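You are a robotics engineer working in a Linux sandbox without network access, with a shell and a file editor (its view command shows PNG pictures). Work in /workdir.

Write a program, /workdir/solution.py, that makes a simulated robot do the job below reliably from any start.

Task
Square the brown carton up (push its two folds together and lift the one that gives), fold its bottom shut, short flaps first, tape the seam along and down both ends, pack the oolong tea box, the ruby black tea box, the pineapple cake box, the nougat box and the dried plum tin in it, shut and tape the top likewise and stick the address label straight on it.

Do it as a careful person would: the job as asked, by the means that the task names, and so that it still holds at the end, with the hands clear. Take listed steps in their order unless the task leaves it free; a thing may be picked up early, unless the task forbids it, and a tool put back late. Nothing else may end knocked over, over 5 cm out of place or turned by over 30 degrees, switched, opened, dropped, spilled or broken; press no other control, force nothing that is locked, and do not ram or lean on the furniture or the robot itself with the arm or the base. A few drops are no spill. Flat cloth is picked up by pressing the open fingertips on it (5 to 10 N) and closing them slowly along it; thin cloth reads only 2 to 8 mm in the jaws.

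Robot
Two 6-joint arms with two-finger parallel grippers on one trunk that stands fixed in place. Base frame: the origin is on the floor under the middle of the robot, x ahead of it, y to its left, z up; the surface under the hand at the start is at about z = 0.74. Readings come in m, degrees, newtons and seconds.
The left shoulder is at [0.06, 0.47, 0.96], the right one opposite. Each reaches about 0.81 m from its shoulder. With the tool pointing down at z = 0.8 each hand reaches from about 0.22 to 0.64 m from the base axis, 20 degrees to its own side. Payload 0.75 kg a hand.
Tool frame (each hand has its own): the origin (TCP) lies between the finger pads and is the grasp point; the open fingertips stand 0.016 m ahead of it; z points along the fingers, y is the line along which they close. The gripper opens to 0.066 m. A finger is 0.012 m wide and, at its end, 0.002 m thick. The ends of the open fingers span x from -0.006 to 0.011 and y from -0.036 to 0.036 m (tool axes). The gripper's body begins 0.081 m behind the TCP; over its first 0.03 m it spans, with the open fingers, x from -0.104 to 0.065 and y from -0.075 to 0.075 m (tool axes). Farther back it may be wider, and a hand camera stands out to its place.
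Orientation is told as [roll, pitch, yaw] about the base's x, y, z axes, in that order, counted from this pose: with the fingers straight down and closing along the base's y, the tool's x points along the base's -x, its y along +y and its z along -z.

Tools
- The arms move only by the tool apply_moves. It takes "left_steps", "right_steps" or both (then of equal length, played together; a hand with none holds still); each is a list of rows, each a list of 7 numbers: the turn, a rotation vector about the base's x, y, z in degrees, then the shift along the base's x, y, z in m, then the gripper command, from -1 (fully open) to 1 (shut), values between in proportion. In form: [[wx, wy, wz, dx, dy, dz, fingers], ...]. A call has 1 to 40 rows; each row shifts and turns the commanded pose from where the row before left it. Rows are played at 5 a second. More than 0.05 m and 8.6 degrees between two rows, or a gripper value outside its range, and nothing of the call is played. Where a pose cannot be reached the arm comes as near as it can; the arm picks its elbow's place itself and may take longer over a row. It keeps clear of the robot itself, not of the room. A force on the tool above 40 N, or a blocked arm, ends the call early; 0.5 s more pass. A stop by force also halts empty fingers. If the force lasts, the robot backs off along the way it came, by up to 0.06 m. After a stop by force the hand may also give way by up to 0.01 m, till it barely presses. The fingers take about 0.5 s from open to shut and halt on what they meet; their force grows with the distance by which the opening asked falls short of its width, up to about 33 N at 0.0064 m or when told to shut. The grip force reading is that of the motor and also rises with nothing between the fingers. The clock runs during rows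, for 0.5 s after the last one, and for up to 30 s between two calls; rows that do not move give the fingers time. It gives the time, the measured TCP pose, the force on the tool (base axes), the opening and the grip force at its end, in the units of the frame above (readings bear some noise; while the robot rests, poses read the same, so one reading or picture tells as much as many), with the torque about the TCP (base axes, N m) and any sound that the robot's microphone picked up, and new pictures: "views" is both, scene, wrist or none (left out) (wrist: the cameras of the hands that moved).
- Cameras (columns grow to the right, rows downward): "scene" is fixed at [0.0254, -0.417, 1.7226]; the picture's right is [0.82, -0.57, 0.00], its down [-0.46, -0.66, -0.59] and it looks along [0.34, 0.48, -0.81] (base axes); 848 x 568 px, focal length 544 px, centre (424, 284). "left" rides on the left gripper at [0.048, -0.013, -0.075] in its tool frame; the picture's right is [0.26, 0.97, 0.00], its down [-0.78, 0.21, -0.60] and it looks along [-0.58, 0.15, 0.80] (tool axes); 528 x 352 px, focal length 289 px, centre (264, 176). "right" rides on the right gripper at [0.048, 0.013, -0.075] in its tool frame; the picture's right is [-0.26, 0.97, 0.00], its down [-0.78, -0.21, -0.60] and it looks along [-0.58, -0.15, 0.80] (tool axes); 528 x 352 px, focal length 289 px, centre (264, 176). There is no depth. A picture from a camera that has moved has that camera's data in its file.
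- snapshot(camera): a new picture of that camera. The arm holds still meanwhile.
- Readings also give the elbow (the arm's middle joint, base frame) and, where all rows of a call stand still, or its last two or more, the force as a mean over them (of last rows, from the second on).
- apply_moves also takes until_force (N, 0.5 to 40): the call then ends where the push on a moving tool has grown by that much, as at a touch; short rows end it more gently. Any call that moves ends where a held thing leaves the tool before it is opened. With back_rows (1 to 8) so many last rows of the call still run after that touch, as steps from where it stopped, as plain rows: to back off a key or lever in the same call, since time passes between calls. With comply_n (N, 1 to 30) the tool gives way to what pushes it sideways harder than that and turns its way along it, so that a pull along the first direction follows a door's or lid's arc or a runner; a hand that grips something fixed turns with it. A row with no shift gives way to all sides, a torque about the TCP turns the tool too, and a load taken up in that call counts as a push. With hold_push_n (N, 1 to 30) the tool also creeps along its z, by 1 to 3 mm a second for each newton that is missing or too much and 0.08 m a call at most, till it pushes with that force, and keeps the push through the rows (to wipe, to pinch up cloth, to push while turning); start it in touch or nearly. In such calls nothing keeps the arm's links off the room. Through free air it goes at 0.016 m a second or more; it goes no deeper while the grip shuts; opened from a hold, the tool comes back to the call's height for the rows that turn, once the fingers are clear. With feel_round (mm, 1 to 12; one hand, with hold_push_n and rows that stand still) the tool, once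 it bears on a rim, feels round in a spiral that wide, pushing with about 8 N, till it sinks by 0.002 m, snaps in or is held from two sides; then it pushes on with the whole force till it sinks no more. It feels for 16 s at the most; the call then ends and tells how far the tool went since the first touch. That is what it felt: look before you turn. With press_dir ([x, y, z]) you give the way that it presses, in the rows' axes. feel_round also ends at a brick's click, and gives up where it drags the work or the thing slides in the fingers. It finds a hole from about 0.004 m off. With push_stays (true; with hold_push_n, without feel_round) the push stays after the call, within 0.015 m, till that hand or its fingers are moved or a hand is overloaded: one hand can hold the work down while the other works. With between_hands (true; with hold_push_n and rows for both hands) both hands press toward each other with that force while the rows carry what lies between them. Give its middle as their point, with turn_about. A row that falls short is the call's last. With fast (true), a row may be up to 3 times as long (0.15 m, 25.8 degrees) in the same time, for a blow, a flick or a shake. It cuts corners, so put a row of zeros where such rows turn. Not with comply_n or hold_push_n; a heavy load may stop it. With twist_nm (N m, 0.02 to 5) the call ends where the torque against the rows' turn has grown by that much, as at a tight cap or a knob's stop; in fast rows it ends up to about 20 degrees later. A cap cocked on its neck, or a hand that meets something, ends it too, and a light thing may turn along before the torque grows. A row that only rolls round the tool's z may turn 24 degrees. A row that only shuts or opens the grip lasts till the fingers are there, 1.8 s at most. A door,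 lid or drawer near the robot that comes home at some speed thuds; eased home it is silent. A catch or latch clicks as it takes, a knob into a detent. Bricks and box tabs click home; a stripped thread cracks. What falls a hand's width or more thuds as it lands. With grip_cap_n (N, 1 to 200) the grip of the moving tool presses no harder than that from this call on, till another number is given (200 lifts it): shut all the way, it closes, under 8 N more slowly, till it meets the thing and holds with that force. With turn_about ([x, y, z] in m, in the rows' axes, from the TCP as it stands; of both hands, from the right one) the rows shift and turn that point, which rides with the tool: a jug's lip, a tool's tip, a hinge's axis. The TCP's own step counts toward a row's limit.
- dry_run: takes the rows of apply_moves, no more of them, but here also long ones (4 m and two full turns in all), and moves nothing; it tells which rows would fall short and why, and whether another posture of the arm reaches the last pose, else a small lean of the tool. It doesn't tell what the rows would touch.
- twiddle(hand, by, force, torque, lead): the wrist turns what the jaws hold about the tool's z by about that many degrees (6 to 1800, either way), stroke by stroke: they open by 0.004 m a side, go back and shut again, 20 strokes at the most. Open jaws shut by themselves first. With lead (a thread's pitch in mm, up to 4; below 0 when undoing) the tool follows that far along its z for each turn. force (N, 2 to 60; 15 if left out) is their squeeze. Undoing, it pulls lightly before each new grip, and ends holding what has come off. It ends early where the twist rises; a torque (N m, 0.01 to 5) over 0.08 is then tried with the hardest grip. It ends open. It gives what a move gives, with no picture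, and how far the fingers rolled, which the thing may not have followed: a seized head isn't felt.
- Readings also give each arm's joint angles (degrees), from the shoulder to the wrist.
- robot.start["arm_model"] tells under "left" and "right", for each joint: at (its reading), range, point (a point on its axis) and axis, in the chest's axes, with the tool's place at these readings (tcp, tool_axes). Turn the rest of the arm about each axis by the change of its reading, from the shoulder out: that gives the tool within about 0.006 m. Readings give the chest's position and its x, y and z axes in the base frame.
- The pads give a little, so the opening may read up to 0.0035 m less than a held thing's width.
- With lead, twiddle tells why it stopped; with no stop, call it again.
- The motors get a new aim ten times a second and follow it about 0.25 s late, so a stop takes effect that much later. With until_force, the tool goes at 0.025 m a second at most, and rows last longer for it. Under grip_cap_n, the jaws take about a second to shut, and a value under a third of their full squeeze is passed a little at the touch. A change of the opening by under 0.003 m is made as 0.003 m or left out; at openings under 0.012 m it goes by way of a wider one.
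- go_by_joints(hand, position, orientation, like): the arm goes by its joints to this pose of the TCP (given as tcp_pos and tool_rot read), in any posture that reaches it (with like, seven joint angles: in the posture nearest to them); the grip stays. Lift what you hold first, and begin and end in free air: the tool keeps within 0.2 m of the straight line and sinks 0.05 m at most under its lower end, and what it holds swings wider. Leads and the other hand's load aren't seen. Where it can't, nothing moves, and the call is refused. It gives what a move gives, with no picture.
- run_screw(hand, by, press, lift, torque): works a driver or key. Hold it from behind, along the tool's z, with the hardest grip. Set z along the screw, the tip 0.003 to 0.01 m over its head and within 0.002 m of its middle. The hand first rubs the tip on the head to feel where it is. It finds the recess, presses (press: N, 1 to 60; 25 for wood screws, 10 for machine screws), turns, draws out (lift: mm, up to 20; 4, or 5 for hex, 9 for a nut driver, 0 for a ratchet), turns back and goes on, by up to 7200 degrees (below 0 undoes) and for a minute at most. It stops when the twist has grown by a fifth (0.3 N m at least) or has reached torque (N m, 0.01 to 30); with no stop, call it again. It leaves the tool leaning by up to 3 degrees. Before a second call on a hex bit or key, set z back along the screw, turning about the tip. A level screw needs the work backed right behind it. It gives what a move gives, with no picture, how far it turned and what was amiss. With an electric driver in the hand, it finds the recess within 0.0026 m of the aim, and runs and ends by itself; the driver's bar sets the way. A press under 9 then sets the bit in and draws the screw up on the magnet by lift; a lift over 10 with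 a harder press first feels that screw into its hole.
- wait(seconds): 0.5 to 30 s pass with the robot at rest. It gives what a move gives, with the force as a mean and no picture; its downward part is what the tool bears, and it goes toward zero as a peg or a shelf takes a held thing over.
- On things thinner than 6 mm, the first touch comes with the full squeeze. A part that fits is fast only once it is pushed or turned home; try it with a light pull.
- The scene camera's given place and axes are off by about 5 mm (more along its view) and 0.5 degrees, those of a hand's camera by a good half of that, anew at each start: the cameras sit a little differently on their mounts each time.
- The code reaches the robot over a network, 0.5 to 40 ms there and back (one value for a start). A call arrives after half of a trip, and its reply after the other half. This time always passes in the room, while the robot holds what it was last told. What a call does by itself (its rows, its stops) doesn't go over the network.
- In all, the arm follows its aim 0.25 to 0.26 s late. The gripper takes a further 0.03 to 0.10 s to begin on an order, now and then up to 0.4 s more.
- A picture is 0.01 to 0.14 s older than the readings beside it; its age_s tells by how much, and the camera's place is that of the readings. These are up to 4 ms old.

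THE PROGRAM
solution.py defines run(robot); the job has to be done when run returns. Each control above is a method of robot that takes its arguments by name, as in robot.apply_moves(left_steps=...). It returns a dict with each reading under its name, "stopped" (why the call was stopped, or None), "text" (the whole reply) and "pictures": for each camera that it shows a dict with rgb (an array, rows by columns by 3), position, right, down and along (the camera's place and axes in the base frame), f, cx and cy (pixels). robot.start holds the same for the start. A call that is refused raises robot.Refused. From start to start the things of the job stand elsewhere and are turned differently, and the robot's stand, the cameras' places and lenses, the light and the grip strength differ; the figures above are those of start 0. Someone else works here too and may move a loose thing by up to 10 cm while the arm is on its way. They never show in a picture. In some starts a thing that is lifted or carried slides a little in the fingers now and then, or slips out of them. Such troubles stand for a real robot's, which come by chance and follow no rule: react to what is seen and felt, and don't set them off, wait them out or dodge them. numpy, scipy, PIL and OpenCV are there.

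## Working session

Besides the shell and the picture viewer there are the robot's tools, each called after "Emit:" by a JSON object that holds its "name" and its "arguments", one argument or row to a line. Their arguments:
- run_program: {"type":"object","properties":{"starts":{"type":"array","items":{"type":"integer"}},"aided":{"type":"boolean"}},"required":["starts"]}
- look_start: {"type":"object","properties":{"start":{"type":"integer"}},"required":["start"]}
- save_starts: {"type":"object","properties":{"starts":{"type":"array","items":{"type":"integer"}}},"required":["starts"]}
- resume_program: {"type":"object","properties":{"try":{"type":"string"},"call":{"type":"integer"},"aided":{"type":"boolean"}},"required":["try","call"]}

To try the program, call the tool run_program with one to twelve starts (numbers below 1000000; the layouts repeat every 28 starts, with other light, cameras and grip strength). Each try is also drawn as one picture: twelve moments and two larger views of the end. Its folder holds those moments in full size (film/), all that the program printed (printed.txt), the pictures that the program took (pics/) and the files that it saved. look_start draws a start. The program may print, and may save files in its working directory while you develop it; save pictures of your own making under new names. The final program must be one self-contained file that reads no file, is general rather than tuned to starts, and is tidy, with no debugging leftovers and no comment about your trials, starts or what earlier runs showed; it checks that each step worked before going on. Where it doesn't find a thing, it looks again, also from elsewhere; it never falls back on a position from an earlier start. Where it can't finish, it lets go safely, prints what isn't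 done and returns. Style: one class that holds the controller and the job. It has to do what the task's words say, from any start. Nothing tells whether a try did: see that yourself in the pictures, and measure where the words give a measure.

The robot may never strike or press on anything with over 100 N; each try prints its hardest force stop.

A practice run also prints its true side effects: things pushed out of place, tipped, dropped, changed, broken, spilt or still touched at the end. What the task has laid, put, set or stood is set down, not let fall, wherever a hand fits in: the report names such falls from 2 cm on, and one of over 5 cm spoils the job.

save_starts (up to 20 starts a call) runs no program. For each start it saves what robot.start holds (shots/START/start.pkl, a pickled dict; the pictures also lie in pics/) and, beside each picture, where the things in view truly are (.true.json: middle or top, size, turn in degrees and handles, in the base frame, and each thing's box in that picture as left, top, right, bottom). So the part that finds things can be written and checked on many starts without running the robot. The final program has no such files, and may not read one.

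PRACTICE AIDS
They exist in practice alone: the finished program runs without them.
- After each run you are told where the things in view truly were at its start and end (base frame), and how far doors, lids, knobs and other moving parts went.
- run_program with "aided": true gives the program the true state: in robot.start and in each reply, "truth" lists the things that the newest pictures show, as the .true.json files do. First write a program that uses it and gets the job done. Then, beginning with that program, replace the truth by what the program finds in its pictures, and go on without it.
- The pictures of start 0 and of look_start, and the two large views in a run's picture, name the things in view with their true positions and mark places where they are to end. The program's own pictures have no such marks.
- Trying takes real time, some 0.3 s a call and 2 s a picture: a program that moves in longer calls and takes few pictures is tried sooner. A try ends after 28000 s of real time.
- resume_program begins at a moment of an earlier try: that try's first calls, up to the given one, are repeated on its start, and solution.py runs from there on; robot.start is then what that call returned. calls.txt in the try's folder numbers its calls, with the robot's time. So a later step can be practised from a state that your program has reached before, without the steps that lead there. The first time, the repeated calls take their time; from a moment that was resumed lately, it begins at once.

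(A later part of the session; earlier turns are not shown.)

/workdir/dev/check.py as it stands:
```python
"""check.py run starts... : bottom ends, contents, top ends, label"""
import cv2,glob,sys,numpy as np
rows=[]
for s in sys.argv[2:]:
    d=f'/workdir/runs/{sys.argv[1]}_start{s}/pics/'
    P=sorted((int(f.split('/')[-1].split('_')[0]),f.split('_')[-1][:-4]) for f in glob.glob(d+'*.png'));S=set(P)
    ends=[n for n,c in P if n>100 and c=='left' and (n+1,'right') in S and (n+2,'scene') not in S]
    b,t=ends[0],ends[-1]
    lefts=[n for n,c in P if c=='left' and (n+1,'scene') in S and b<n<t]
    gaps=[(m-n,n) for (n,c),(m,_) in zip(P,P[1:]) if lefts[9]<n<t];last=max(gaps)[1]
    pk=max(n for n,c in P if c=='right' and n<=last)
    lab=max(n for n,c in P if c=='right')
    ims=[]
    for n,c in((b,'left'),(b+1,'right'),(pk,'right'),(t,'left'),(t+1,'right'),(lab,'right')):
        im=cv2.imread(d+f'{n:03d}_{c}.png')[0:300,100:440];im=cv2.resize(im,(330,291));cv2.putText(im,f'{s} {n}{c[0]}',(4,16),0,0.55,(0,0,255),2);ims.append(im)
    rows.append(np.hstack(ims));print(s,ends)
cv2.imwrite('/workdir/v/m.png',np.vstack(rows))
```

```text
truly, at the end (base frame, m): brown carton middle [0.441, 0.06, 0.792], turned -89.0 degrees; address label middle [0.343, 0.056, 0.845], turned 3.0 degrees; brown carton right top flap middle [0.367, -0.013, 0.839], turned to 90.0 degrees (shut 90.0, open 0.0); brown carton left top flap middle [0.361, 0.134, 0.839], turned to 90.0 degrees (shut 90.0, open 0.0); brown carton back top flap middle [0.325, 0.063, 0.843], turned to 90.3 degrees (shut 90.0, open 0.0); brown carton right wall middle [0.366, -0.051, 0.792], turned to 91.9 degrees (shut 90.0, open 0.0); brown carton front top flap middle [0.403, 0.059, 0.843], turned to 90.1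 degrees (shut 90.0, open 0.0); brown carton left wall middle [0.362, 0.173, 0.792], turned to 91.9 degrees (shut 90.0, open 0.0); red tape gun middle [0.419, -0.15, 0.769], turned 8.0 degrees; brown carton back wall middle [0.287, 0.062, 0.792], turned to 88.1 degrees (shut 90.0, open 0.0); label feeder middle [0.387, -0.336, 0.777], turned -103.0 degrees
truly, parts that move: brown carton back bottom flap turns from 90 (shut) to 0 (open) degrees: 0 at the start, -8.4 to 90.3 on the way, 90 at the end; brown carton right bottom flap turns from 90 (shut) to 0 (open) degrees: -0 at the start, -8.9 to 133.9 on the way, 89.7 at the end; brown carton back wall turns from 90 (shut) to 0 (open) degrees: 178 at the start, 45 to 178 on the way, 88.1 at the end; brown carton right wall turns from 90 (shut) to 0 (open) degrees: 2 at the start, 2 to 135 on the way, 91.9 at the end; brown carton front bottom flap turns from 90 (shut) to 0 (open) degrees: 0 at the start, -2.1 to 90.3 on the way, 90 at the end; brown carton left bottom flap turns from 90 (shut) to 0 (open) degrees: 0 at the start, -7.4 to 133.7 on the way, 89.7 at the end; brown carton back top flap turns from 90 (shut) to 0 (open) degrees: 0 at the start, -101.4 to 90.3 on the way, 90.3 at the end; brown carton left wall turns from 90 (shut) to 0 (open) degrees: 2 at the start, 2 to 135 on the way, 91.9 at the end
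The job is done.

start 274: the program ran to its end; ended at 1025 s after 569 calls; force stops 0; side effects: none; picture: runs/112_start274/film.png
truly, at the start (base frame, m): brown carton middle [0.47, 0.155, 0.742], turned -90.0 degrees; oolong tea box middle [0.557, 0.474, 0.766], turned -94.0 degrees; brown carton inside top [0.425, 0.155, 0.818], turned -90.0 degrees; ruby black tea box middle [0.551, 0.38, 0.766], turned -94.0 degrees; pineapple cake box middle [0.444, 0.482, 0.764], turned -94.0 degrees; nougat box middle [0.438, 0.388, 0.764], turned -94.0 degrees; dried plum tin middle [0.344, 0.441, 0.766], turned -94.0 degrees; address label middle [0.453, -0.374, 0.815], turned -96.0 degrees; brown carton back bottom flap middle [0.381, 0.005, 0.751], turned to 0.0 degrees (shut 90.0, open 0.0); brown carton right bottom flap middle [0.385, -0.03, 0.744], turned to -0.0 degrees (shut 90.0, open 0.0); brown carton front bottom flap middle [0.381, 0.155, 0.742], turned to 0.0 degrees (shut 90.0, open 0.0); brown carton left bottom flap middle [0.385, 0.19, 0.748], turned to 0.0 degrees (shut 90.0, open 0.0); brown carton back wall middle [0.47, 0.005, 0.751], turned to 178.0 degrees (shut 90.0, open 0.0); brown carton right wall middle [0.47, -0.03, 0.744], turned to 2.0 degrees (shut 90.0, open 0.0); white parts board middle [0.456, 0.434, 0.743], turned -94.0 degrees; brown carton left wall middle [0.47, 0.19, 0.748], turned to 2.0 degrees (shut 90.0, open 0.0)
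truly, at the end (base frame, m): brown carton middle [0.447, 0.036, 0.792], turned -88.0 degrees; address label middle [0.351, 0.036, 0.845], turned 2.0 degrees; brown carton right top flap middle [0.374, -0.037, 0.839], turned to 90.0 degrees (shut 90.0, open 0.0); brown carton left top flap middle [0.366, 0.11, 0.839], turned to 90.0 degrees (shut 90.0, open 0.0); brown carton back top flap middle [0.331, 0.038, 0.843], turned to 90.3 degrees (shut 90.0, open 0.0); brown carton right wall middle [0.374, -0.075, 0.792], turned to 92.0 degrees (shut 90.0, open 0.0); brown carton front top flap middle [0.409, 0.035, 0.843], turned to 90.2 degrees (shut 90.0, open 0.0); brown carton left wall middle [0.366, 0.148, 0.792], turned to 92.0 degrees (shut 90.0, open 0.0); brown carton back wall middle [0.293, 0.037, 0.792], turned to 88.0 degrees (shut 90.0, open 0.0); red tape gun middle [0.481, -0.185, 0.769], turned 8.0 degrees; label feeder middle [0.479, -0.377, 0.777], turned -96.0 degrees
truly, parts that move: brown carton back bottom flap turns from 90 (shut) to 0 (open) degrees: 0 at the start, -8.6 to 90.3 on the way, 90 at the end; brown carton right bottom flap turns from 90 (shut) to 0 (open) degrees: -0 at the start, -1.5 to 133.2 on the way, 89.7 at the end; brown carton front bottom flap turns from 90 (shut) to 0 (open) degrees: 0 at the start, -0.8 to 90.3 on the way, 90 at the end; brown carton left bottom flap turns from 90 (shut) to 0 (open) degrees: 0 at the start, -7.3 to 133.8 on the way, 89.7 at the end; brown carton back wall turns from 90 (shut) to 0 (open) degrees: 178 at the start, 45 to 178 on the way, 88 at the end; brown carton right wall turns from 90 (shut) to 0 (open) degrees: 2 at the start, 2 to 135 on the way, 92 at the end; brown carton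 left wall turns from 90 (shut) to 0 (open) degrees: 2 at the start, 2 to 135 on the way, 92 at the end; brown carton left top flap turns from 90 (shut) to 0 (open) degrees: 0 at the start, -102.2 to 133.6 on the way, 90 at the end
The job is done.

start 275: the program ran to its end; ended at 1120 s after 635 calls; force stops 0; side effects: none; picture: runs/112_start275/film.png
truly, at the start (base frame, m): brown carton middle [0.42, 0.205, 0.742], turned -90.0 degrees; oolong tea box middle [0.499, 0.51, 0.766], turned -94.0 degrees; brown carton inside top [0.375, 0.205, 0.818], turned -90.0 degrees; ruby black tea box middle [0.494, 0.416, 0.766], turned -94.0 degrees; pineapple cake box middle [0.387, 0.517, 0.764], turned -94.0 degrees; nougat box middle [0.381, 0.423, 0.764], turned -94.0 degrees; dried plum tin middle [0.287, 0.476, 0.766], turned -94.0 degrees; address label middle [0.392, -0.346, 0.815], turned -75.0 degrees; label feeder middle [0.417, -0.339, 0.777], turned -75.0 degrees; white parts board middle [0.399, 0.469, 0.743], turned -94.0 degrees; brown carton left bottom flap middle [0.335, 0.24, 0.748], turned to 0.0 degrees (shut 90.0, open 0.0); brown carton left wall middle [0.42, 0.24, 0.748], turned to 2.0 degrees (shut 90.0, open 0.0); brown carton left top flap middle [0.505, 0.24, 0.748], turned to 0.0 degrees (shut 90.0, open 0.0); brown carton front bottom flap middle [0.331, 0.205, 0.742], turned to 0.0 degrees (shut 90.0, open 0.0); red tape gun middle [0.41, -0.152, 0.769], turned 6.0 degrees; brown carton front top flap middle [0.509, 0.205, 0.742], turned to 0.0 degrees (shut 90.0, open 0.0)
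truly, at the end (base frame, m): brown carton middle [0.456, 0.06, 0.792], turned -89.0 degrees; address label middle [0.367, 0.064, 0.845], turned 4.0 degrees; brown carton right top flap middle [0.382, -0.013, 0.839], turned to 90.0 degrees (shut 90.0, open 0.0); brown carton left top flap middle [0.376, 0.135, 0.839], turned to 90.0 degrees (shut 90.0, open 0.0); brown carton back top flap middle [0.34, 0.063, 0.843], turned to 90.3 degrees (shut 90.0, open 0.0); brown carton right wall middle [0.382, -0.051, 0.792], turned to 91.9 degrees (shut 90.0, open 0.0); brown carton front top flap middle [0.418, 0.059, 0.843], turned to 90.2 degrees (shut 90.0, open 0.0); red tape gun middle [0.397, -0.138, 0.769], turned 12.0 degrees; brown carton left wall middle [0.376, 0.173, 0.792], turned to 91.9 degrees (shut 90.0, open 0.0); brown carton back wall middle [0.302, 0.062, 0.792], turned to 88.1 degrees (shut 90.0, open 0.0); label feeder middle [0.417, -0.339, 0.777], turned -75.0 degrees
truly, parts that move: brown carton left bottom flap turns from 90 (shut) to 0 (open) degrees: 0 at the start, -4.9 to 134.1 on the way, 89.7 at the end; brown carton left wall turns from 90 (shut) to 0 (open) degrees: 2 at the start, 2 to 135 on the way, 91.9 at the end; brown carton left top flap turns from 90 (shut) to 0 (open) degrees: 0 at the start, -100.9 to 133.7 on the way, 90 at the end; brown carton front bottom flap turns from 90 (shut) to 0 (open) degrees: 0 at the start, -0.7 to 90.3 on the way, 90 at the end; brown carton front top flap turns from 90 (shut) to 0 (open) degrees: 0 at the start, -98.7 to 90.3 on the way, 90.2 at the end; brown carton right bottom flap turns from 90 (shut) to 0 (open) degrees: -0 at the start, -5 to 133.8 on the way, 89.7 at the end; brown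 carton back bottom flap turns from 90 (shut) to 0 (open) degrees: 0 at the start, -8.3 to 90.3 on the way, 90 at the end; brown carton back wall turns from 90 (shut) to 0 (open) degrees: 178 at the start, 45 to 178 on the way, 88.1 at the end
trying again: the fingers missed the nougat box
The job is done.

start 276: the program ran to its end; ended at 1075 s after 620 calls; force stops 0; side effects: none; picture: runs/112_start276/film.png
truly, at the start (base frame, m): brown carton middle [0.42, 0.155, 0.742], turned -90.0 degrees; oolong tea box middle [0.528, 0.486, 0.766], turned -89.0 degrees; brown carton inside top [0.375, 0.155, 0.818], turned -90.0 degrees; ruby black tea box middle [0.53, 0.392, 0.766], turned -89.0 degrees; pineapple cake box middle [0.415, 0.483, 0.764], turned -89.0 degrees; nougat box middle [0.417, 0.389, 0.764], turned -89.0 degrees; dried plum tin middle [0.319, 0.434, 0.766], turned -89.0 degrees; address label middle [0.355, -0.392, 0.815], turned -76.0 degrees; label feeder middle [0.381, -0.385, 0.777], turned -76.0 degrees; white parts board middle [0.431, 0.437, 0.743], turned -89.0 degrees; red tape gun middle [0.412, -0.217, 0.769], turned 2.0 degrees; brown carton left bottom flap middle [0.335, 0.19, 0.748], turned to 0.0 degrees (shut 90.0, open 0.0); brown carton left wall middle [0.42, 0.19, 0.748], turned to 2.0 degrees (shut 90.0, open 0.0); brown carton front bottom flap middle [0.331, 0.155, 0.742], turned to 0.0 degrees (shut 90.0, open 0.0); brown carton left top flap middle [0.505, 0.19, 0.748], turned to 0.0 degrees (shut 90.0, open 0.0)
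truly, at the end (base frame, m): brown carton middle [0.456, 0.037, 0.792], turned -89.0 degrees; address label middle [0.381, 0.039, 0.845], turned 2.0 degrees; brown carton right top flap middle [0.382, -0.035, 0.839], turned to 90.0 degrees (shut 90.0, open 0.0); brown carton left top flap middle [0.377, 0.112, 0.839], turned to 90.0 degrees (shut 90.0, open 0.0); brown carton back top flap middle [0.34, 0.041, 0.843], turned to 90.3 degrees (shut 90.0, open 0.0); brown carton right wall middle [0.381, -0.073, 0.792], turned to 91.9 degrees (shut 90.0, open 0.0); brown carton front top flap middle [0.418, 0.037, 0.843], turned to 90.2 degrees (shut 90.0, open 0.0); brown carton left wall middle [0.377, 0.15, 0.792], turned to 91.9 degrees (shut 90.0, open 0.0); red tape gun middle [0.403, -0.21, 0.769], turned 8.0 degrees; brown carton back wall middle [0.302, 0.04, 0.792], turned to 88.1 degrees (shut 90.0, open 0.0); label feeder middle [0.381, -0.385, 0.777], turned -76.0 degrees
truly, parts that move: brown carton left bottom flap turns from 90 (shut) to 0 (open) degrees: 0 at the start, -1 to 133.4 on the way, 89.7 at the end; brown carton left wall turns from 90 (shut) to 0 (open) degrees: 2 at the start, 2 to 135 on the way, 91.9 at the end; brown carton front bottom flap turns from 90 (shut) to 0 (open) degrees: 0 at the start, -2 to 90.3 on the way, 90 at the end; brown carton left top flap turns from 90 (shut) to 0 (open) degrees: 0 at the start, -101.3 to 133.2 on the way, 90 at the end; brown carton right bottom flap turns from 90 (shut) to 0 (open) degrees: -0 at the start, -6.6 to 134.1 on the way, 89.7 at the end; brown carton back bottom flap turns from 90 (shut) to 0 (open) degrees: 0 at the start, -7.3 to 90.3 on the way, 90 at the end; brown carton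 right wall turns from 90 (shut) to 0 (open) degrees: 2 at the start, 2 to 135 on the way, 91.9 at the end; brown carton back wall turns from 90 (shut) to 0 (open) degrees: 178 at the start, 45 to 178 on the way, 88.1 at the end
trying again: stopped in row 6 (right hand): the held thing left the tool; the commanded pose is now the measured one
The job is done.

start 278: the program ran to its end; ended at 1048 s after 595 calls; force stops 0; side effects: none; picture: runs/112_start278/film.png
truly, at the start (base frame, m): brown carton middle [0.47, 0.205, 0.742], turned -90.0 degrees; oolong tea box middle [0.585, 0.496, 0.766], turned -91.0 degrees; brown carton inside top [0.425, 0.205, 0.818], turned -90.0 degrees; ruby black tea box middle [0.583, 0.402, 0.766], turned -91.0 degrees; pineapple cake box middle [0.472, 0.498, 0.764], turned -91.0 degrees; nougat box middle [0.47, 0.404, 0.764], turned -91.0 degrees; dried plum tin middle [0.374, 0.453, 0.766], turned -91.0 degrees; address label middle [0.454, -0.32, 0.815], turned -90.0 degrees; label feeder middle [0.48, -0.32, 0.777], turned -90.0 degrees; brown carton left bottom flap middle [0.385, 0.24, 0.748], turned to 0.0 degrees (shut 90.0, open 0.0); brown carton front bottom flap middle [0.381, 0.205, 0.742], turned to 0.0 degrees (shut 90.0, open 0.0); white parts board middle [0.486, 0.451, 0.743], turned -91.0 degrees; brown carton left wall middle [0.47, 0.24, 0.748], turned to 2.0 degrees (shut 90.0, open 0.0); brown carton left top flap middle [0.555, 0.24, 0.748], turned to 0.0 degrees (shut 90.0, open 0.0); brown carton front top flap middle [0.559, 0.205, 0.742], turned to 0.0 degrees (shut 90.0, open 0.0); red tape gun middle [0.497, -0.154, 0.769], turned 3.0 degrees
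truly, at the end (base frame, m): brown carton middle [0.438, 0.061, 0.792], turned -89.0 degrees; address label middle [0.33, 0.061, 0.845], turned 2.0 degrees; brown carton right top flap middle [0.363, -0.011, 0.839], turned to 90.0 degrees (shut 90.0, open 0.0); brown carton left top flap middle [0.358, 0.136, 0.839], turned to 90.0 degrees (shut 90.0, open 0.0); brown carton back top flap middle [0.322, 0.064, 0.843], turned to 90.3 degrees (shut 90.0, open 0.0); brown carton right wall middle [0.363, -0.049, 0.792], turned to 91.8 degrees (shut 90.0, open 0.0); brown carton front top flap middle [0.399, 0.061, 0.843], turned to 90.0 degrees (shut 90.0, open 0.0); brown carton left wall middle [0.359, 0.174, 0.792], turned to 91.8 degrees (shut 90.0, open 0.0); brown carton back wall middle [0.284, 0.064, 0.792], turned to 88.2 degrees (shut 90.0, open 0.0); red tape gun middle [0.491, -0.143, 0.769], turned 8.0 degrees; label feeder middle [0.48, -0.32, 0.777], turned -90.0 degrees
truly, parts that move: brown carton left bottom flap turns from 90 (shut) to 0 (open) degrees: 0 at the start, -6.8 to 133.9 on the way, 89.7 at the end; brown carton front bottom flap turns from 90 (shut) to 0 (open) degrees: 0 at the start, -0.6 to 90.3 on the way, 90 at the end; brown carton left wall turns from 90 (shut) to 0 (open) degrees: 2 at the start, 2 to 135 on the way, 91.8 at the end; brown carton left top flap turns from 90 (shut) to 0 (open) degrees: 0 at the start, -97.9 to 133.9 on the way, 90 at the end; brown carton front top flap turns from 90 (shut) to 0 (open) degrees: 0 at the start, -95.9 to 90.3 on the way, 90 at the end; brown carton right bottom flap turns from 90 (shut) to 0 (open) degrees: -0 at the start, -7.7 to 133.6 on the way, 89.7 at the end; brown carton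 back bottom flap turns from 90 (shut) to 0 (open) degrees: 0 at the start, -7.7 to 90.2 on the way, 90 at the end; brown carton back wall turns from 90 (shut) to 0 (open) degrees: 178 at the start, 45 to 178 on the way, 88.2 at the end
The job is done.

start 279: the program ran to its end; ended at 1060 s after 595 calls; force stops 0; side effects: none; picture: runs/112_start279/film.png
truly, at the start (base frame, m): brown carton middle [0.47, 0.205, 0.742], turned -90.0 degrees; oolong tea box middle [0.541, 0.519, 0.766], turned -86.0 degrees; brown carton inside top [0.425, 0.205, 0.818], turned -90.0 degrees; ruby black tea box middle [0.547, 0.425, 0.766], turned -86.0 degrees; pineapple cake box middle [0.428, 0.511, 0.764], turned -86.0 degrees; nougat box middle [0.434, 0.418, 0.764], turned -86.0 degrees; dried plum tin middle [0.335, 0.458, 0.766], turned -86.0 degrees; address label middle [0.48, -0.325, 0.815], turned -99.0 degrees; brown carton back bottom flap middle [0.381, 0.055, 0.751], turned to 0.0 degrees (shut 90.0, open 0.0); brown carton right bottom flap middle [0.385, 0.02, 0.744], turned to -0.0 degrees (shut 90.0, open 0.0); brown carton back wall middle [0.47, 0.055, 0.751], turned to 178.0 degrees (shut 90.0, open 0.0); brown carton right wall middle [0.47, 0.02, 0.744], turned to 2.0 degrees (shut 90.0, open 0.0); brown carton front bottom flap middle [0.381, 0.205, 0.742], turned to 0.0 degrees (shut 90.0, open 0.0); brown carton left bottom flap middle [0.385, 0.24, 0.748], turned to 0.0 degrees (shut 90.0, open 0.0); white parts board middle [0.446, 0.466, 0.743], turned -86.0 degrees; red tape gun middle [0.494, -0.161, 0.769], turned 9.0 degrees
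truly, at the end (base frame, m): brown carton middle [0.448, 0.06, 0.792], turned -88.0 degrees; address label middle [0.354, 0.051, 0.845], turned 3.0 degrees; brown carton left top flap middle [0.367, 0.133, 0.839], turned to 90.0 degrees (shut 90.0, open 0.0); brown carton right top flap middle [0.375, -0.014, 0.839], turned to 90.0 degrees (shut 90.0, open 0.0); brown carton back top flap middle [0.332, 0.061, 0.843], turned to 90.3 degrees (shut 90.0, open 0.0); brown carton left wall middle [0.367, 0.171, 0.792], turned to 91.9 degrees (shut 90.0, open 0.0); brown carton right wall middle [0.375, -0.052, 0.792], turned to 91.9 degrees (shut 90.0, open 0.0); brown carton front top flap middle [0.41, 0.059, 0.843], turned to 90.0 degrees (shut 90.0, open 0.0); brown carton back wall middle [0.294, 0.059, 0.792], turned to 88.1 degrees (shut 90.0, open 0.0); red tape gun middle [0.484, -0.16, 0.769], turned 15.0 degrees
truly, parts that move: brown carton back bottom flap turns from 90 (shut) to 0 (open) degrees: 0 at the start, -7.9 to 90.3 on the way, 90 at the end; brown carton right bottom flap turns from 90 (shut) to 0 (open) degrees: -0 at the start, -5.6 to 133.6 on the way, 89.7 at the end; brown carton back wall turns from 90 (shut) to 0 (open) degrees: 178 at the start, 45 to 178 on the way, 88.1 at the end; brown carton right wall turns from 90 (shut) to 0 (open) degrees: 2 at the start, 2 to 135 on the way, 91.9 at the end; brown carton front bottom flap turns from 90 (shut) to 0 (open) degrees: 0 at the start, -0.2 to 90.3 on the way, 90 at the end; brown carton left bottom flap turns from 90 (shut) to 0 (open) degrees: 0 at the start, -6.8 to 133.9 on the way, 89.7 at the end; brown carton left wall turns from 90 (shut) to 0 (open) degrees: 2 at the start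, 2 to 135 on the way, 91.9 at the end; brown carton left top flap turns from 90 (shut) to 0 (open) degrees: 0 at the start, -98.8 to 134 on the way, 90 at the end
The job is done.
```

```bash
cd /workdir && cmp solution.py keep/v111.py && cmp solution.py runs/112_start253/solution.py && echo same; python3 dev/check.py 112 253 254 256 258; cp v/m.png v/c1.png; python3 dev/check.py 112 261 265 268 274; cp v/m.png v/c2.png; python3 dev/check.py 112 275 276 278 279; cp v/m.png v/c3.png; for s in 254 256 258 275 276; do echo $s; grep -v -E "s (apply_moves|snapshot|go_by_joints)$" runs/112_start$s/calls.txt | cut -c1-170; done
```

```text
same
253 [291, 614]
254 [272, 636]
256 [277, 645]
258 [268, 656]
261 [278, 583]
265 [274, 599]
268 [271, 594]
274 [263, 570]
275 [275, 636]
276 [293, 616]
278 [280, 591]
279 [277, 595]
254
256
258
275
276
```

View /workdir/v/c1.png

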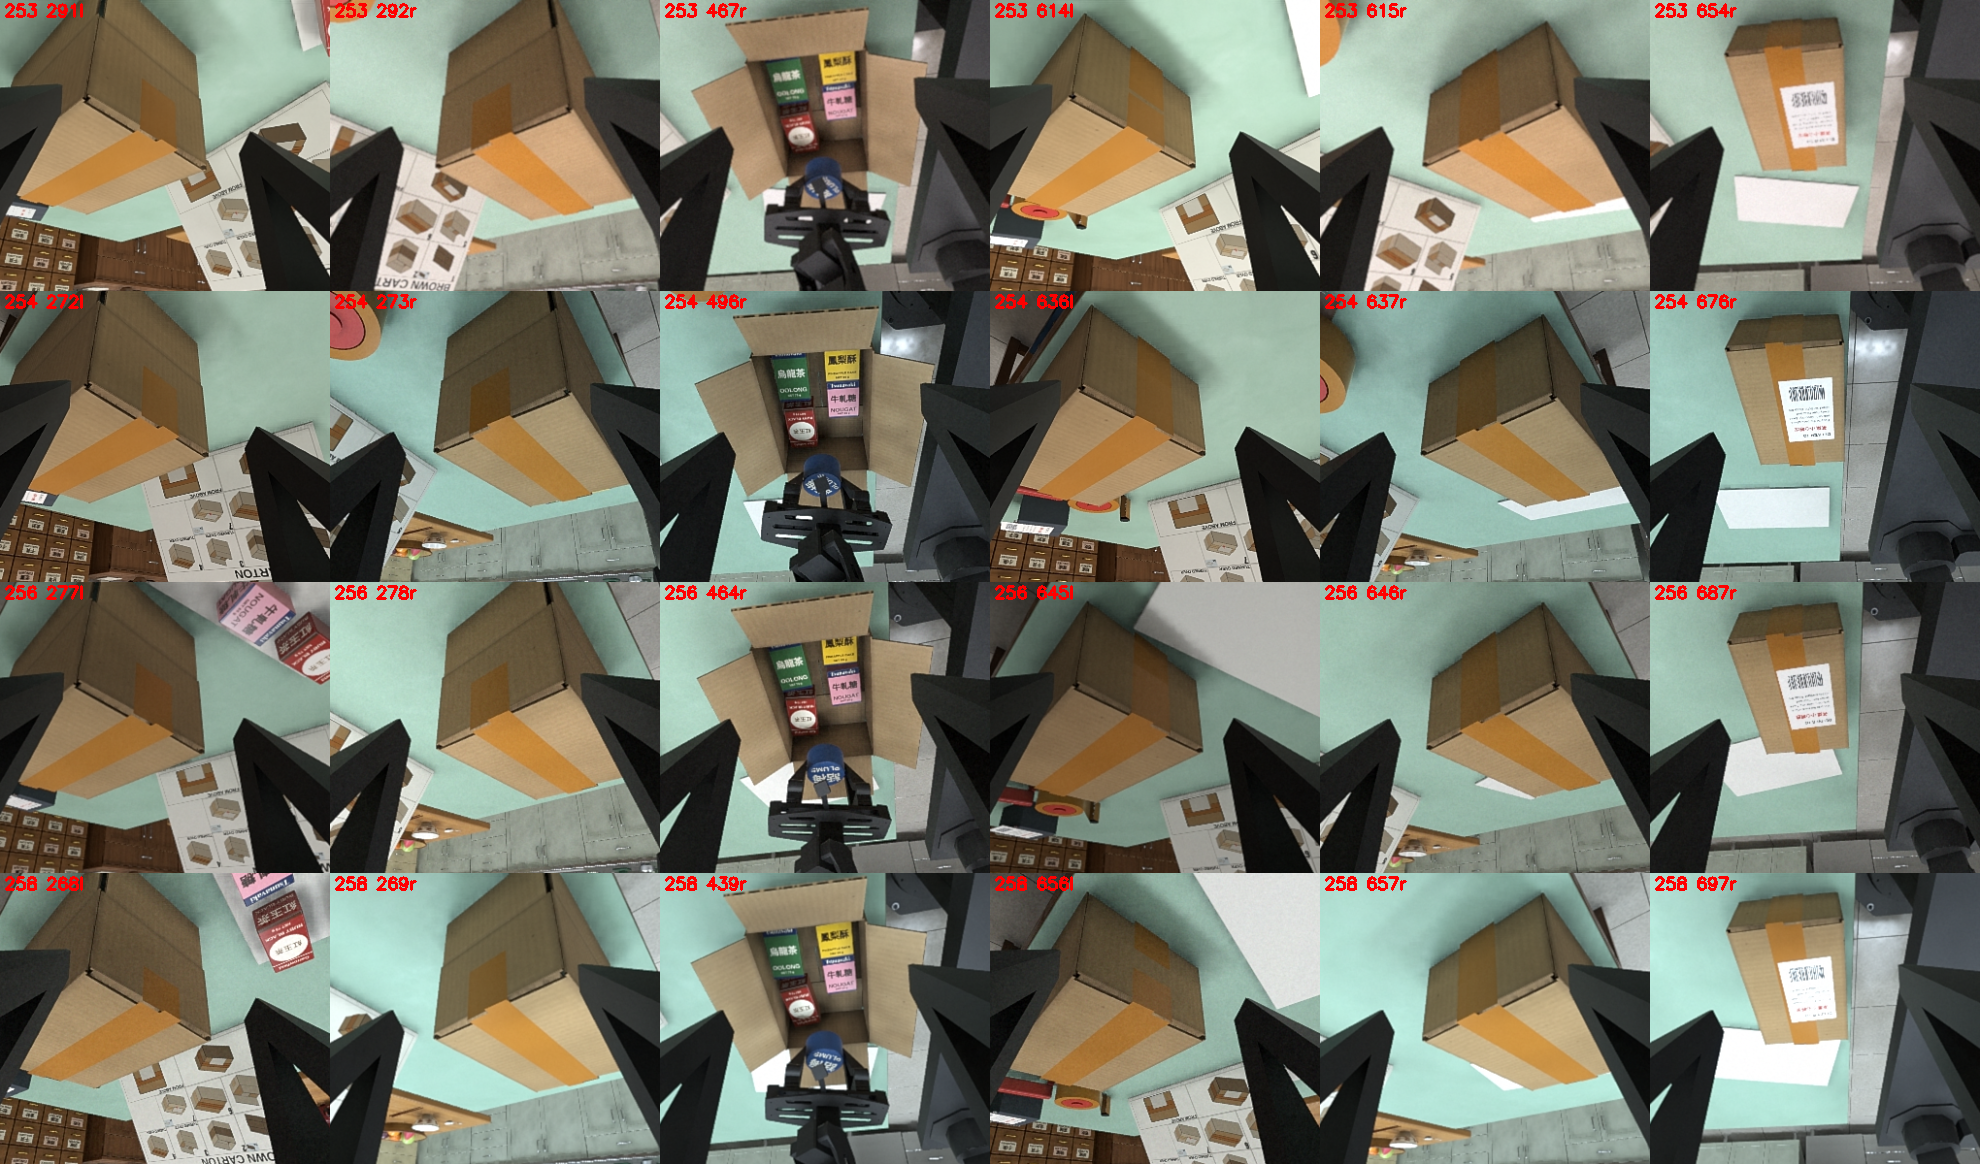

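View /workdir/v/c2.png

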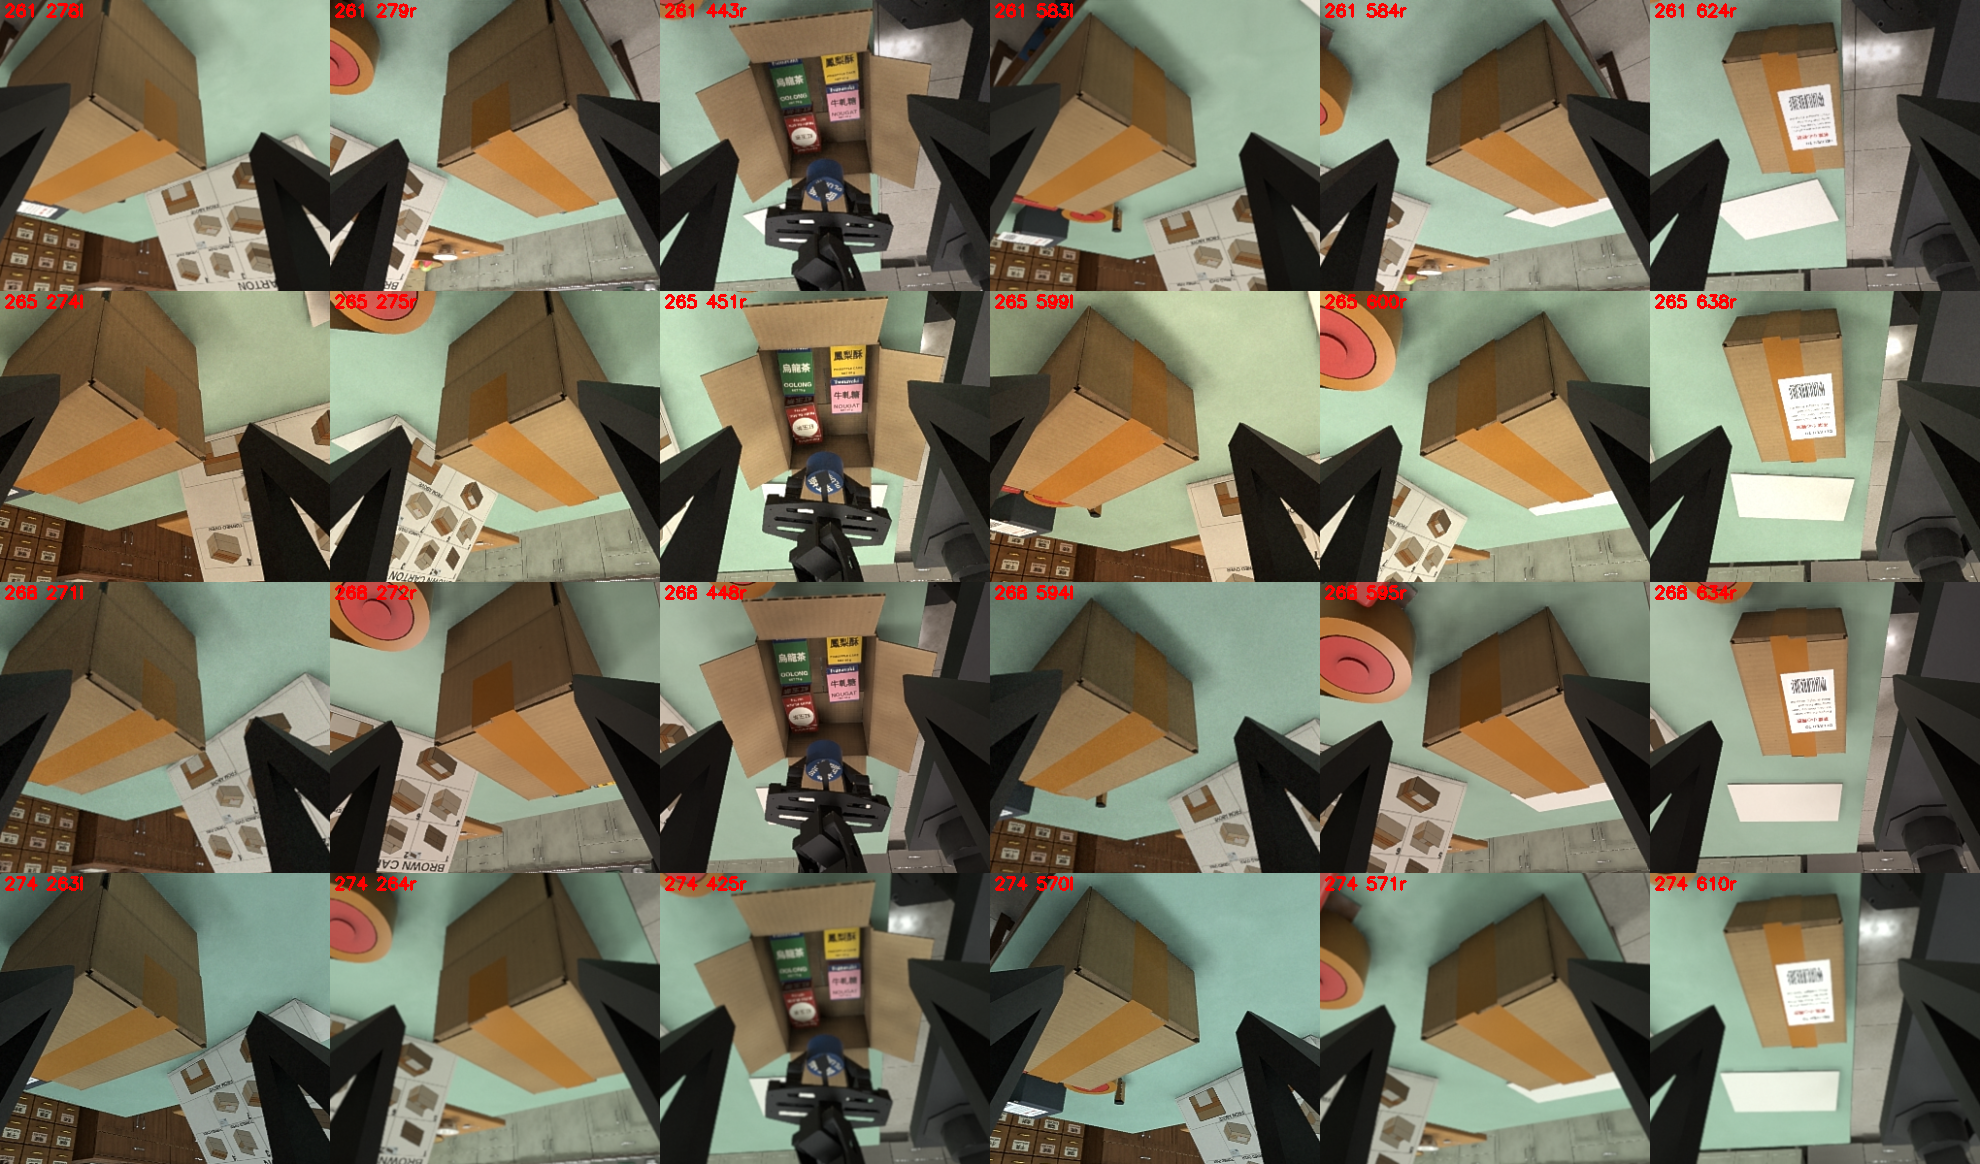

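View /workdir/v/c3.png

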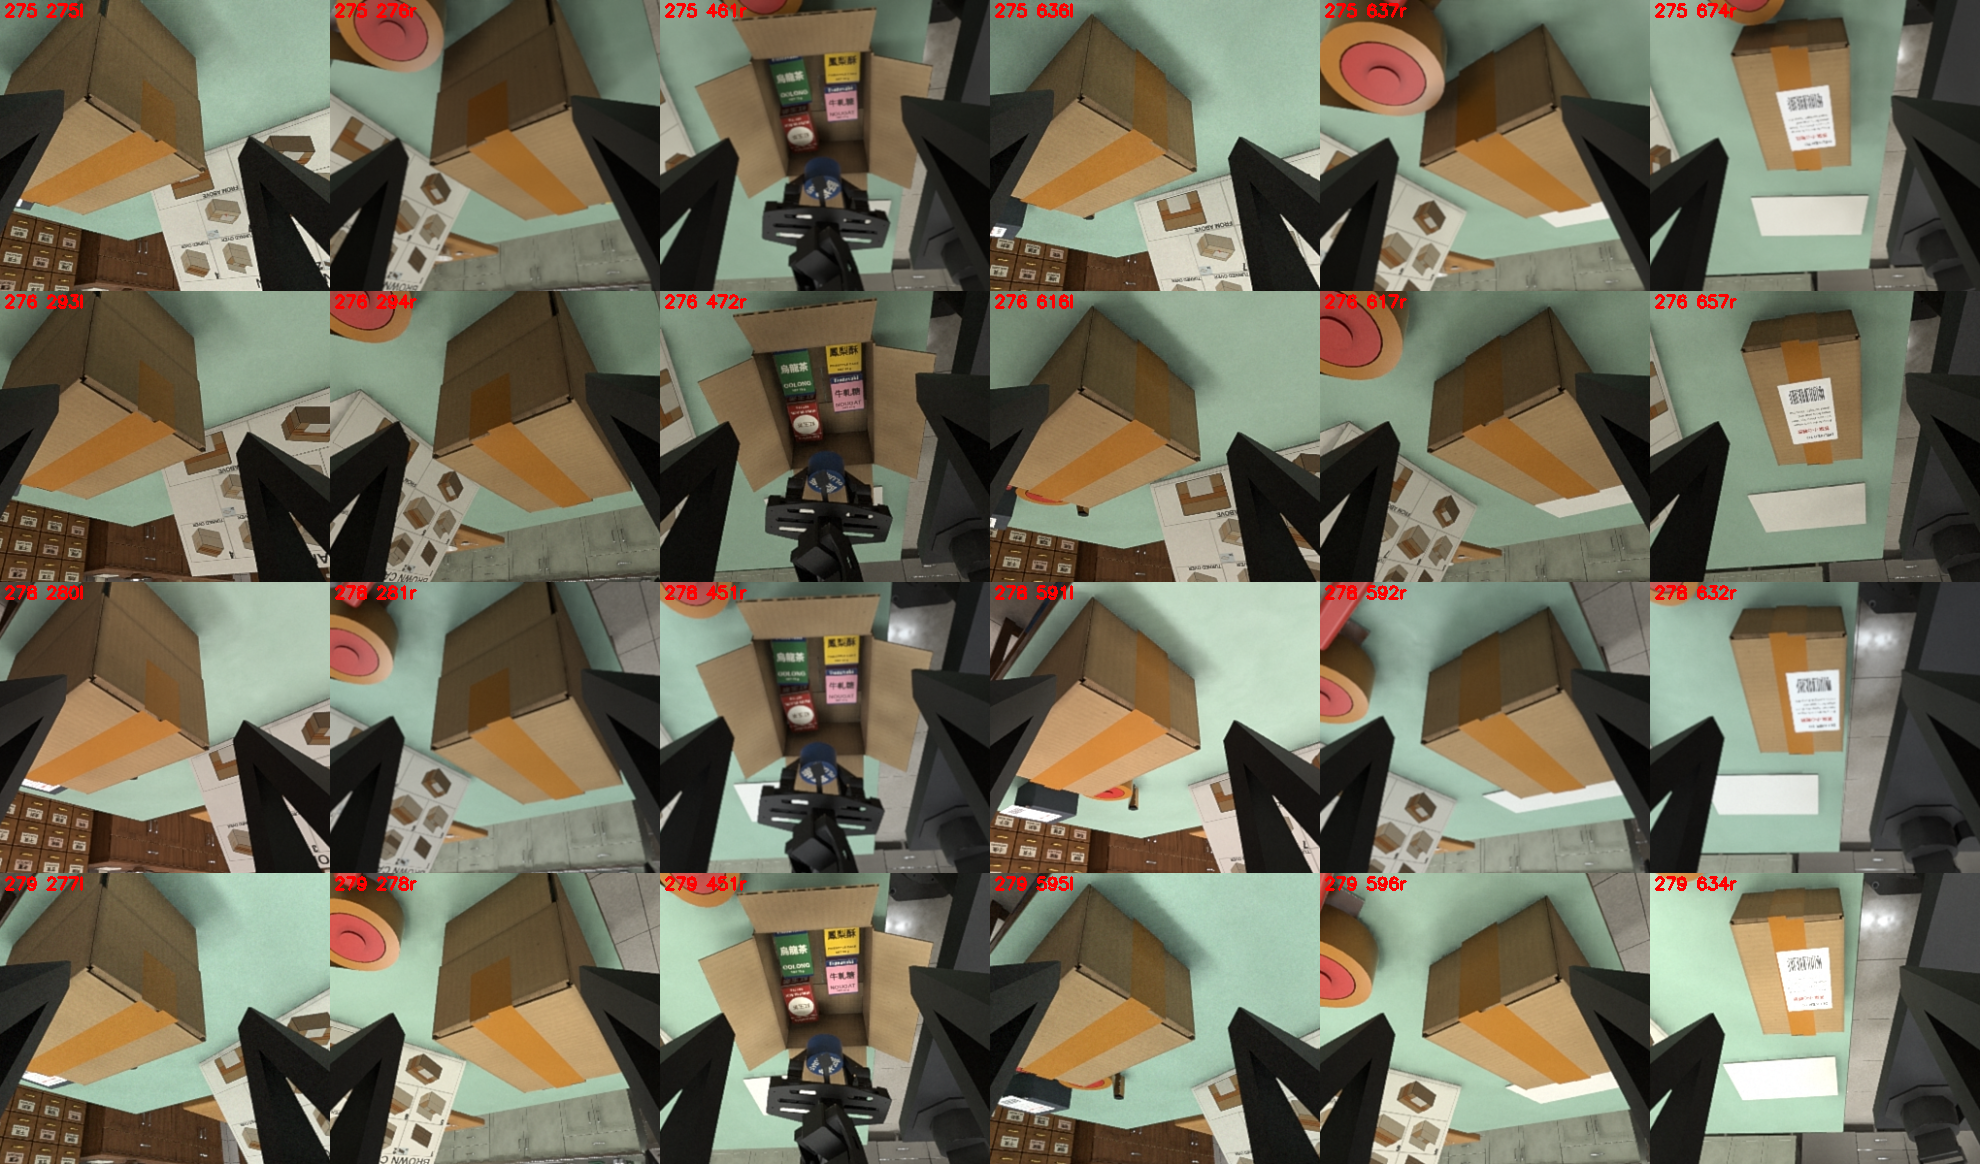

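```bash
cd /workdir && for s in 254 276 258; do echo $s; ls runs/112_start$s/pics | grep png | sed 's/.png//;s/_left/l/;s/_right/r/;s/_scene/s/' | awk '{n=$1+0} n>100' | tr '\n' ' '; echo; done; python3 - <<'E'
import cv2,glob,numpy as np
ims=[]
for s,n in((258,'268_left'),(258,'656_left'),(253,'291_left'),(253,'614_left')):
    im=cv2.resize(cv2.imread(f'/workdir/runs/112_start{s}/pics/{n}.png')[10:210,150:350],(480,480),interpolation=cv2.INTER_CUBIC); cv2.putText(im,f'{s} {n}',(5,20),0,0.6,(0,0,255),2); ims.append(im)
cv2.imwrite('/workdir/v/m.png',np.hstack(ims))
E
```

```text
254
101s 115r 116s 129l 130r 131s 165r 166s 169r 170s 175r 176s 185l 186r 187s 212l 213r 214s 221l 222s 242l 243s 245l 268l 269r 270s 272l 273r 294l 295r 296s 306l 307r 308s 311r 312s 315l 316s 319l 320s 328r 329s 338r 339s 342l 343s 347l 348s 356r 357s 366r 367s 370l 371s 375l 376s 386r 387s 396r 397s 400l 401s 406l 407s 421r 422s 425l 426s 429l 430s 442r 443s 452r 453s 456l 457s 461l 462s 475r 476s 479l 480s 483l 484s 496r 497s 536r 537s 540r 541s 546r 547s 555l 556r 557s 580l 581r 582s 589l 590s 608l 609s 611l 632l 633r 634s 636l 637r 640r 641s 646r 647s 655l 656s 659s 675l 676r 677s 
276
101l 102r 103s 115r 116s 130l 131r 132s 165r 166s 169r 170s 175r 176s 187r 188s 191r 192s 201l 202r 203s 206l 207r 208s 233l 234r 235s 242l 243s 263l 264s 266l 289l 290r 291s 293l 294r 314l 315r 316s 326l 327r 328s 331r 332s 335l 336s 339l 340s 351r 352s 361r 362s 365l 366s 371l 372s 383r 384s 393r 394s 397l 398s 401l 402s 412r 413s 422r 423s 426l 427s 430l 431s 442r 443s 452r 453s 456l 457s 462l 463s 472r 473s 512r 513s 516r 517s 521r 522s 530l 531r 532s 535l 536r 537s 560l 561r 562s 569l 570s 588l 589s 591l 612l 613r 614s 616l 617r 620r 621s 625r 626s 635l 636s 639s 656l 657r 658s 
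258
111r 112s 125l 126r 127s 162r 163s 166r 167s 170r 171s 180l 181r 182s 206l 207r 208s 215l 216s 238l 239s 241l 264l 265r 266s 268l 269r 288l 289r 290s 301l 302r 303s 306r 307s 310l 311s 314l 315s 323r 324s 333r 334s 337l 338s 343l 344s 355r 356s 365r 366s 369l 370s 373l 374s 382r 383s 392r 393s 396l 397s 400l 401s 412r 413s 422r 423s 426l 427s 430l 431s 439r 440s 479r 480s 483r 484s 487r 488s 496l 497r 498s 521l 522r 523s 530l 531s 554l 555s 557l 558r 559s 581r 582s 585r 586s 594l 595r 596s 598l 599r 600s 607l 608s 628l 629s 631l 652l 653r 654s 656l 657r 660r 661s 665r 666s 675l 676s 679s 696l 697r 698s 
```

View /workdir/v/m.png

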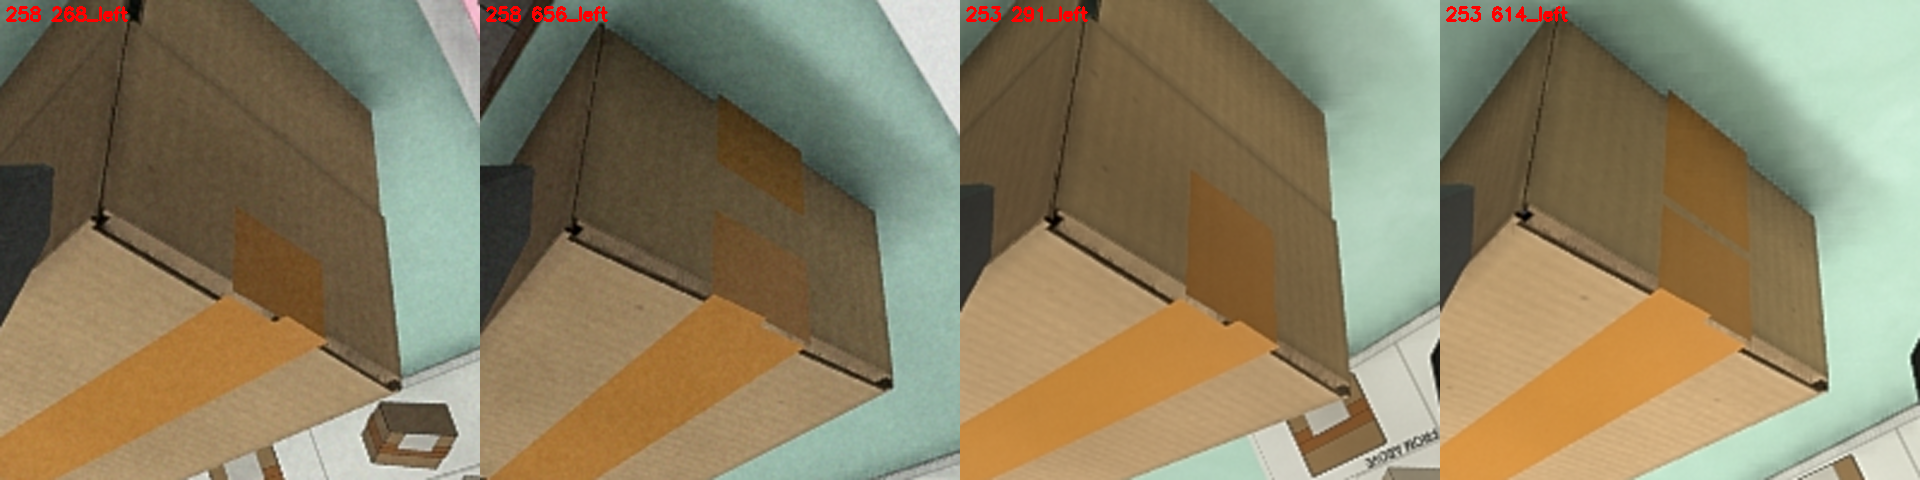

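```bash
cd /workdir && python3 - <<'E'
import cv2,glob,numpy as np
ims=[]
for s,n in((254,'400_left'),(254,'425_left'),(254,'456_left'),(254,'479_left'),(276,'169_right'),(276,'187_right'),(276,'170_scene'),(276,'188_scene')):
    im=cv2.resize(cv2.imread(f'/workdir/runs/112_start{s}/pics/{n}.png'),(480,320),interpolation=cv2.INTER_AREA); cv2.putText(im,f'{s} {n}',(5,20),0,0.6,(0,0,255),2); ims.append(im)
cv2.imwrite('/workdir/v/m.png',np.vstack([np.hstack(ims[i:i+4]) for i in (0,4)]))
E
grep -n -E "open\(|import |pickle|print\(|#" solution.py | cut -c1-150; grep -n -i -E "start [0-9]|trial|debug|layout|earlier run|TODO" solution.py; grep -c "^class " solution.py; grep "^class " solution.py; wc -l solution.py
```

```text
2:import contextlib
3:import functools
4:import itertools
5:import re
7:import cv2
8:import numpy as np
9:from scipy import sparse
10:from scipy.optimize import least_squares
11:from scipy.spatial.transform import Rotation
18:# Arm: link lengths, joint ranges, and the lag of its soft joints (degrees).
31:# Postures of the left arm (mirrored for the right one) that show each joint's error to its camera.
36:# How far the cameras' mounts (left, right, scene: degrees, m) and the joints' zeros (degrees) may be off.
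41:# Carton: half its inner length and width, its card, and the heights of its walls and flaps.
46:# Tape gun, in its own frame: where its handle is held, and its nose on the table. Its roller's radius.
48:# How far it can tilt between the jaws (degrees), and how deep the roller is aimed into the card beyond that.
50:# Where the roller is aimed to press on the carton's shut face (height), and on its ends (distance from its middle).
52:# How far the laden wrist lets the roller stray sideways, per degree of the gun's slope.
55:# The colour of the table, by which each camera is balanced.
57:# Ranges of hue, saturation and brightness.
64:# The goods: colour, length, width, height, and place in the carton.
70:# The height of the board that they stand on, and how far above that they are carried.
260:# ---------------------------------------------------------------------- cameras
261:# A view is a dict: rgb, pose (camera to base), f and centre (pixels).
525:# ---------------------------------------------------------------------- the things' shapes
598:    # ------------------------------------------------------------------ motion
801:    # ------------------------------------------------------------------ seeing
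890:    # ------------------------------------------------------------------ the job: finding the things
941:    # ------------------------------------------------------------------ the job: squaring up
1129:    # ------------------------------------------------------------------ the job: folding the flaps
1249:    # ------------------------------------------------------------------ the job: taping
1495:    # ------------------------------------------------------------------ the job: packing
1676:    # ------------------------------------------------------------------ the job: labelling
1790:    # ------------------------------------------------------------------ the job as a whole
1807:                print("trying again:", trouble)
1833:        print("Not done: " + "; ".join(undone) if undone else "The job is done.")
3
class Trouble(Exception):
class Doubt(Trouble):
class Job:
1837 solution.py
```

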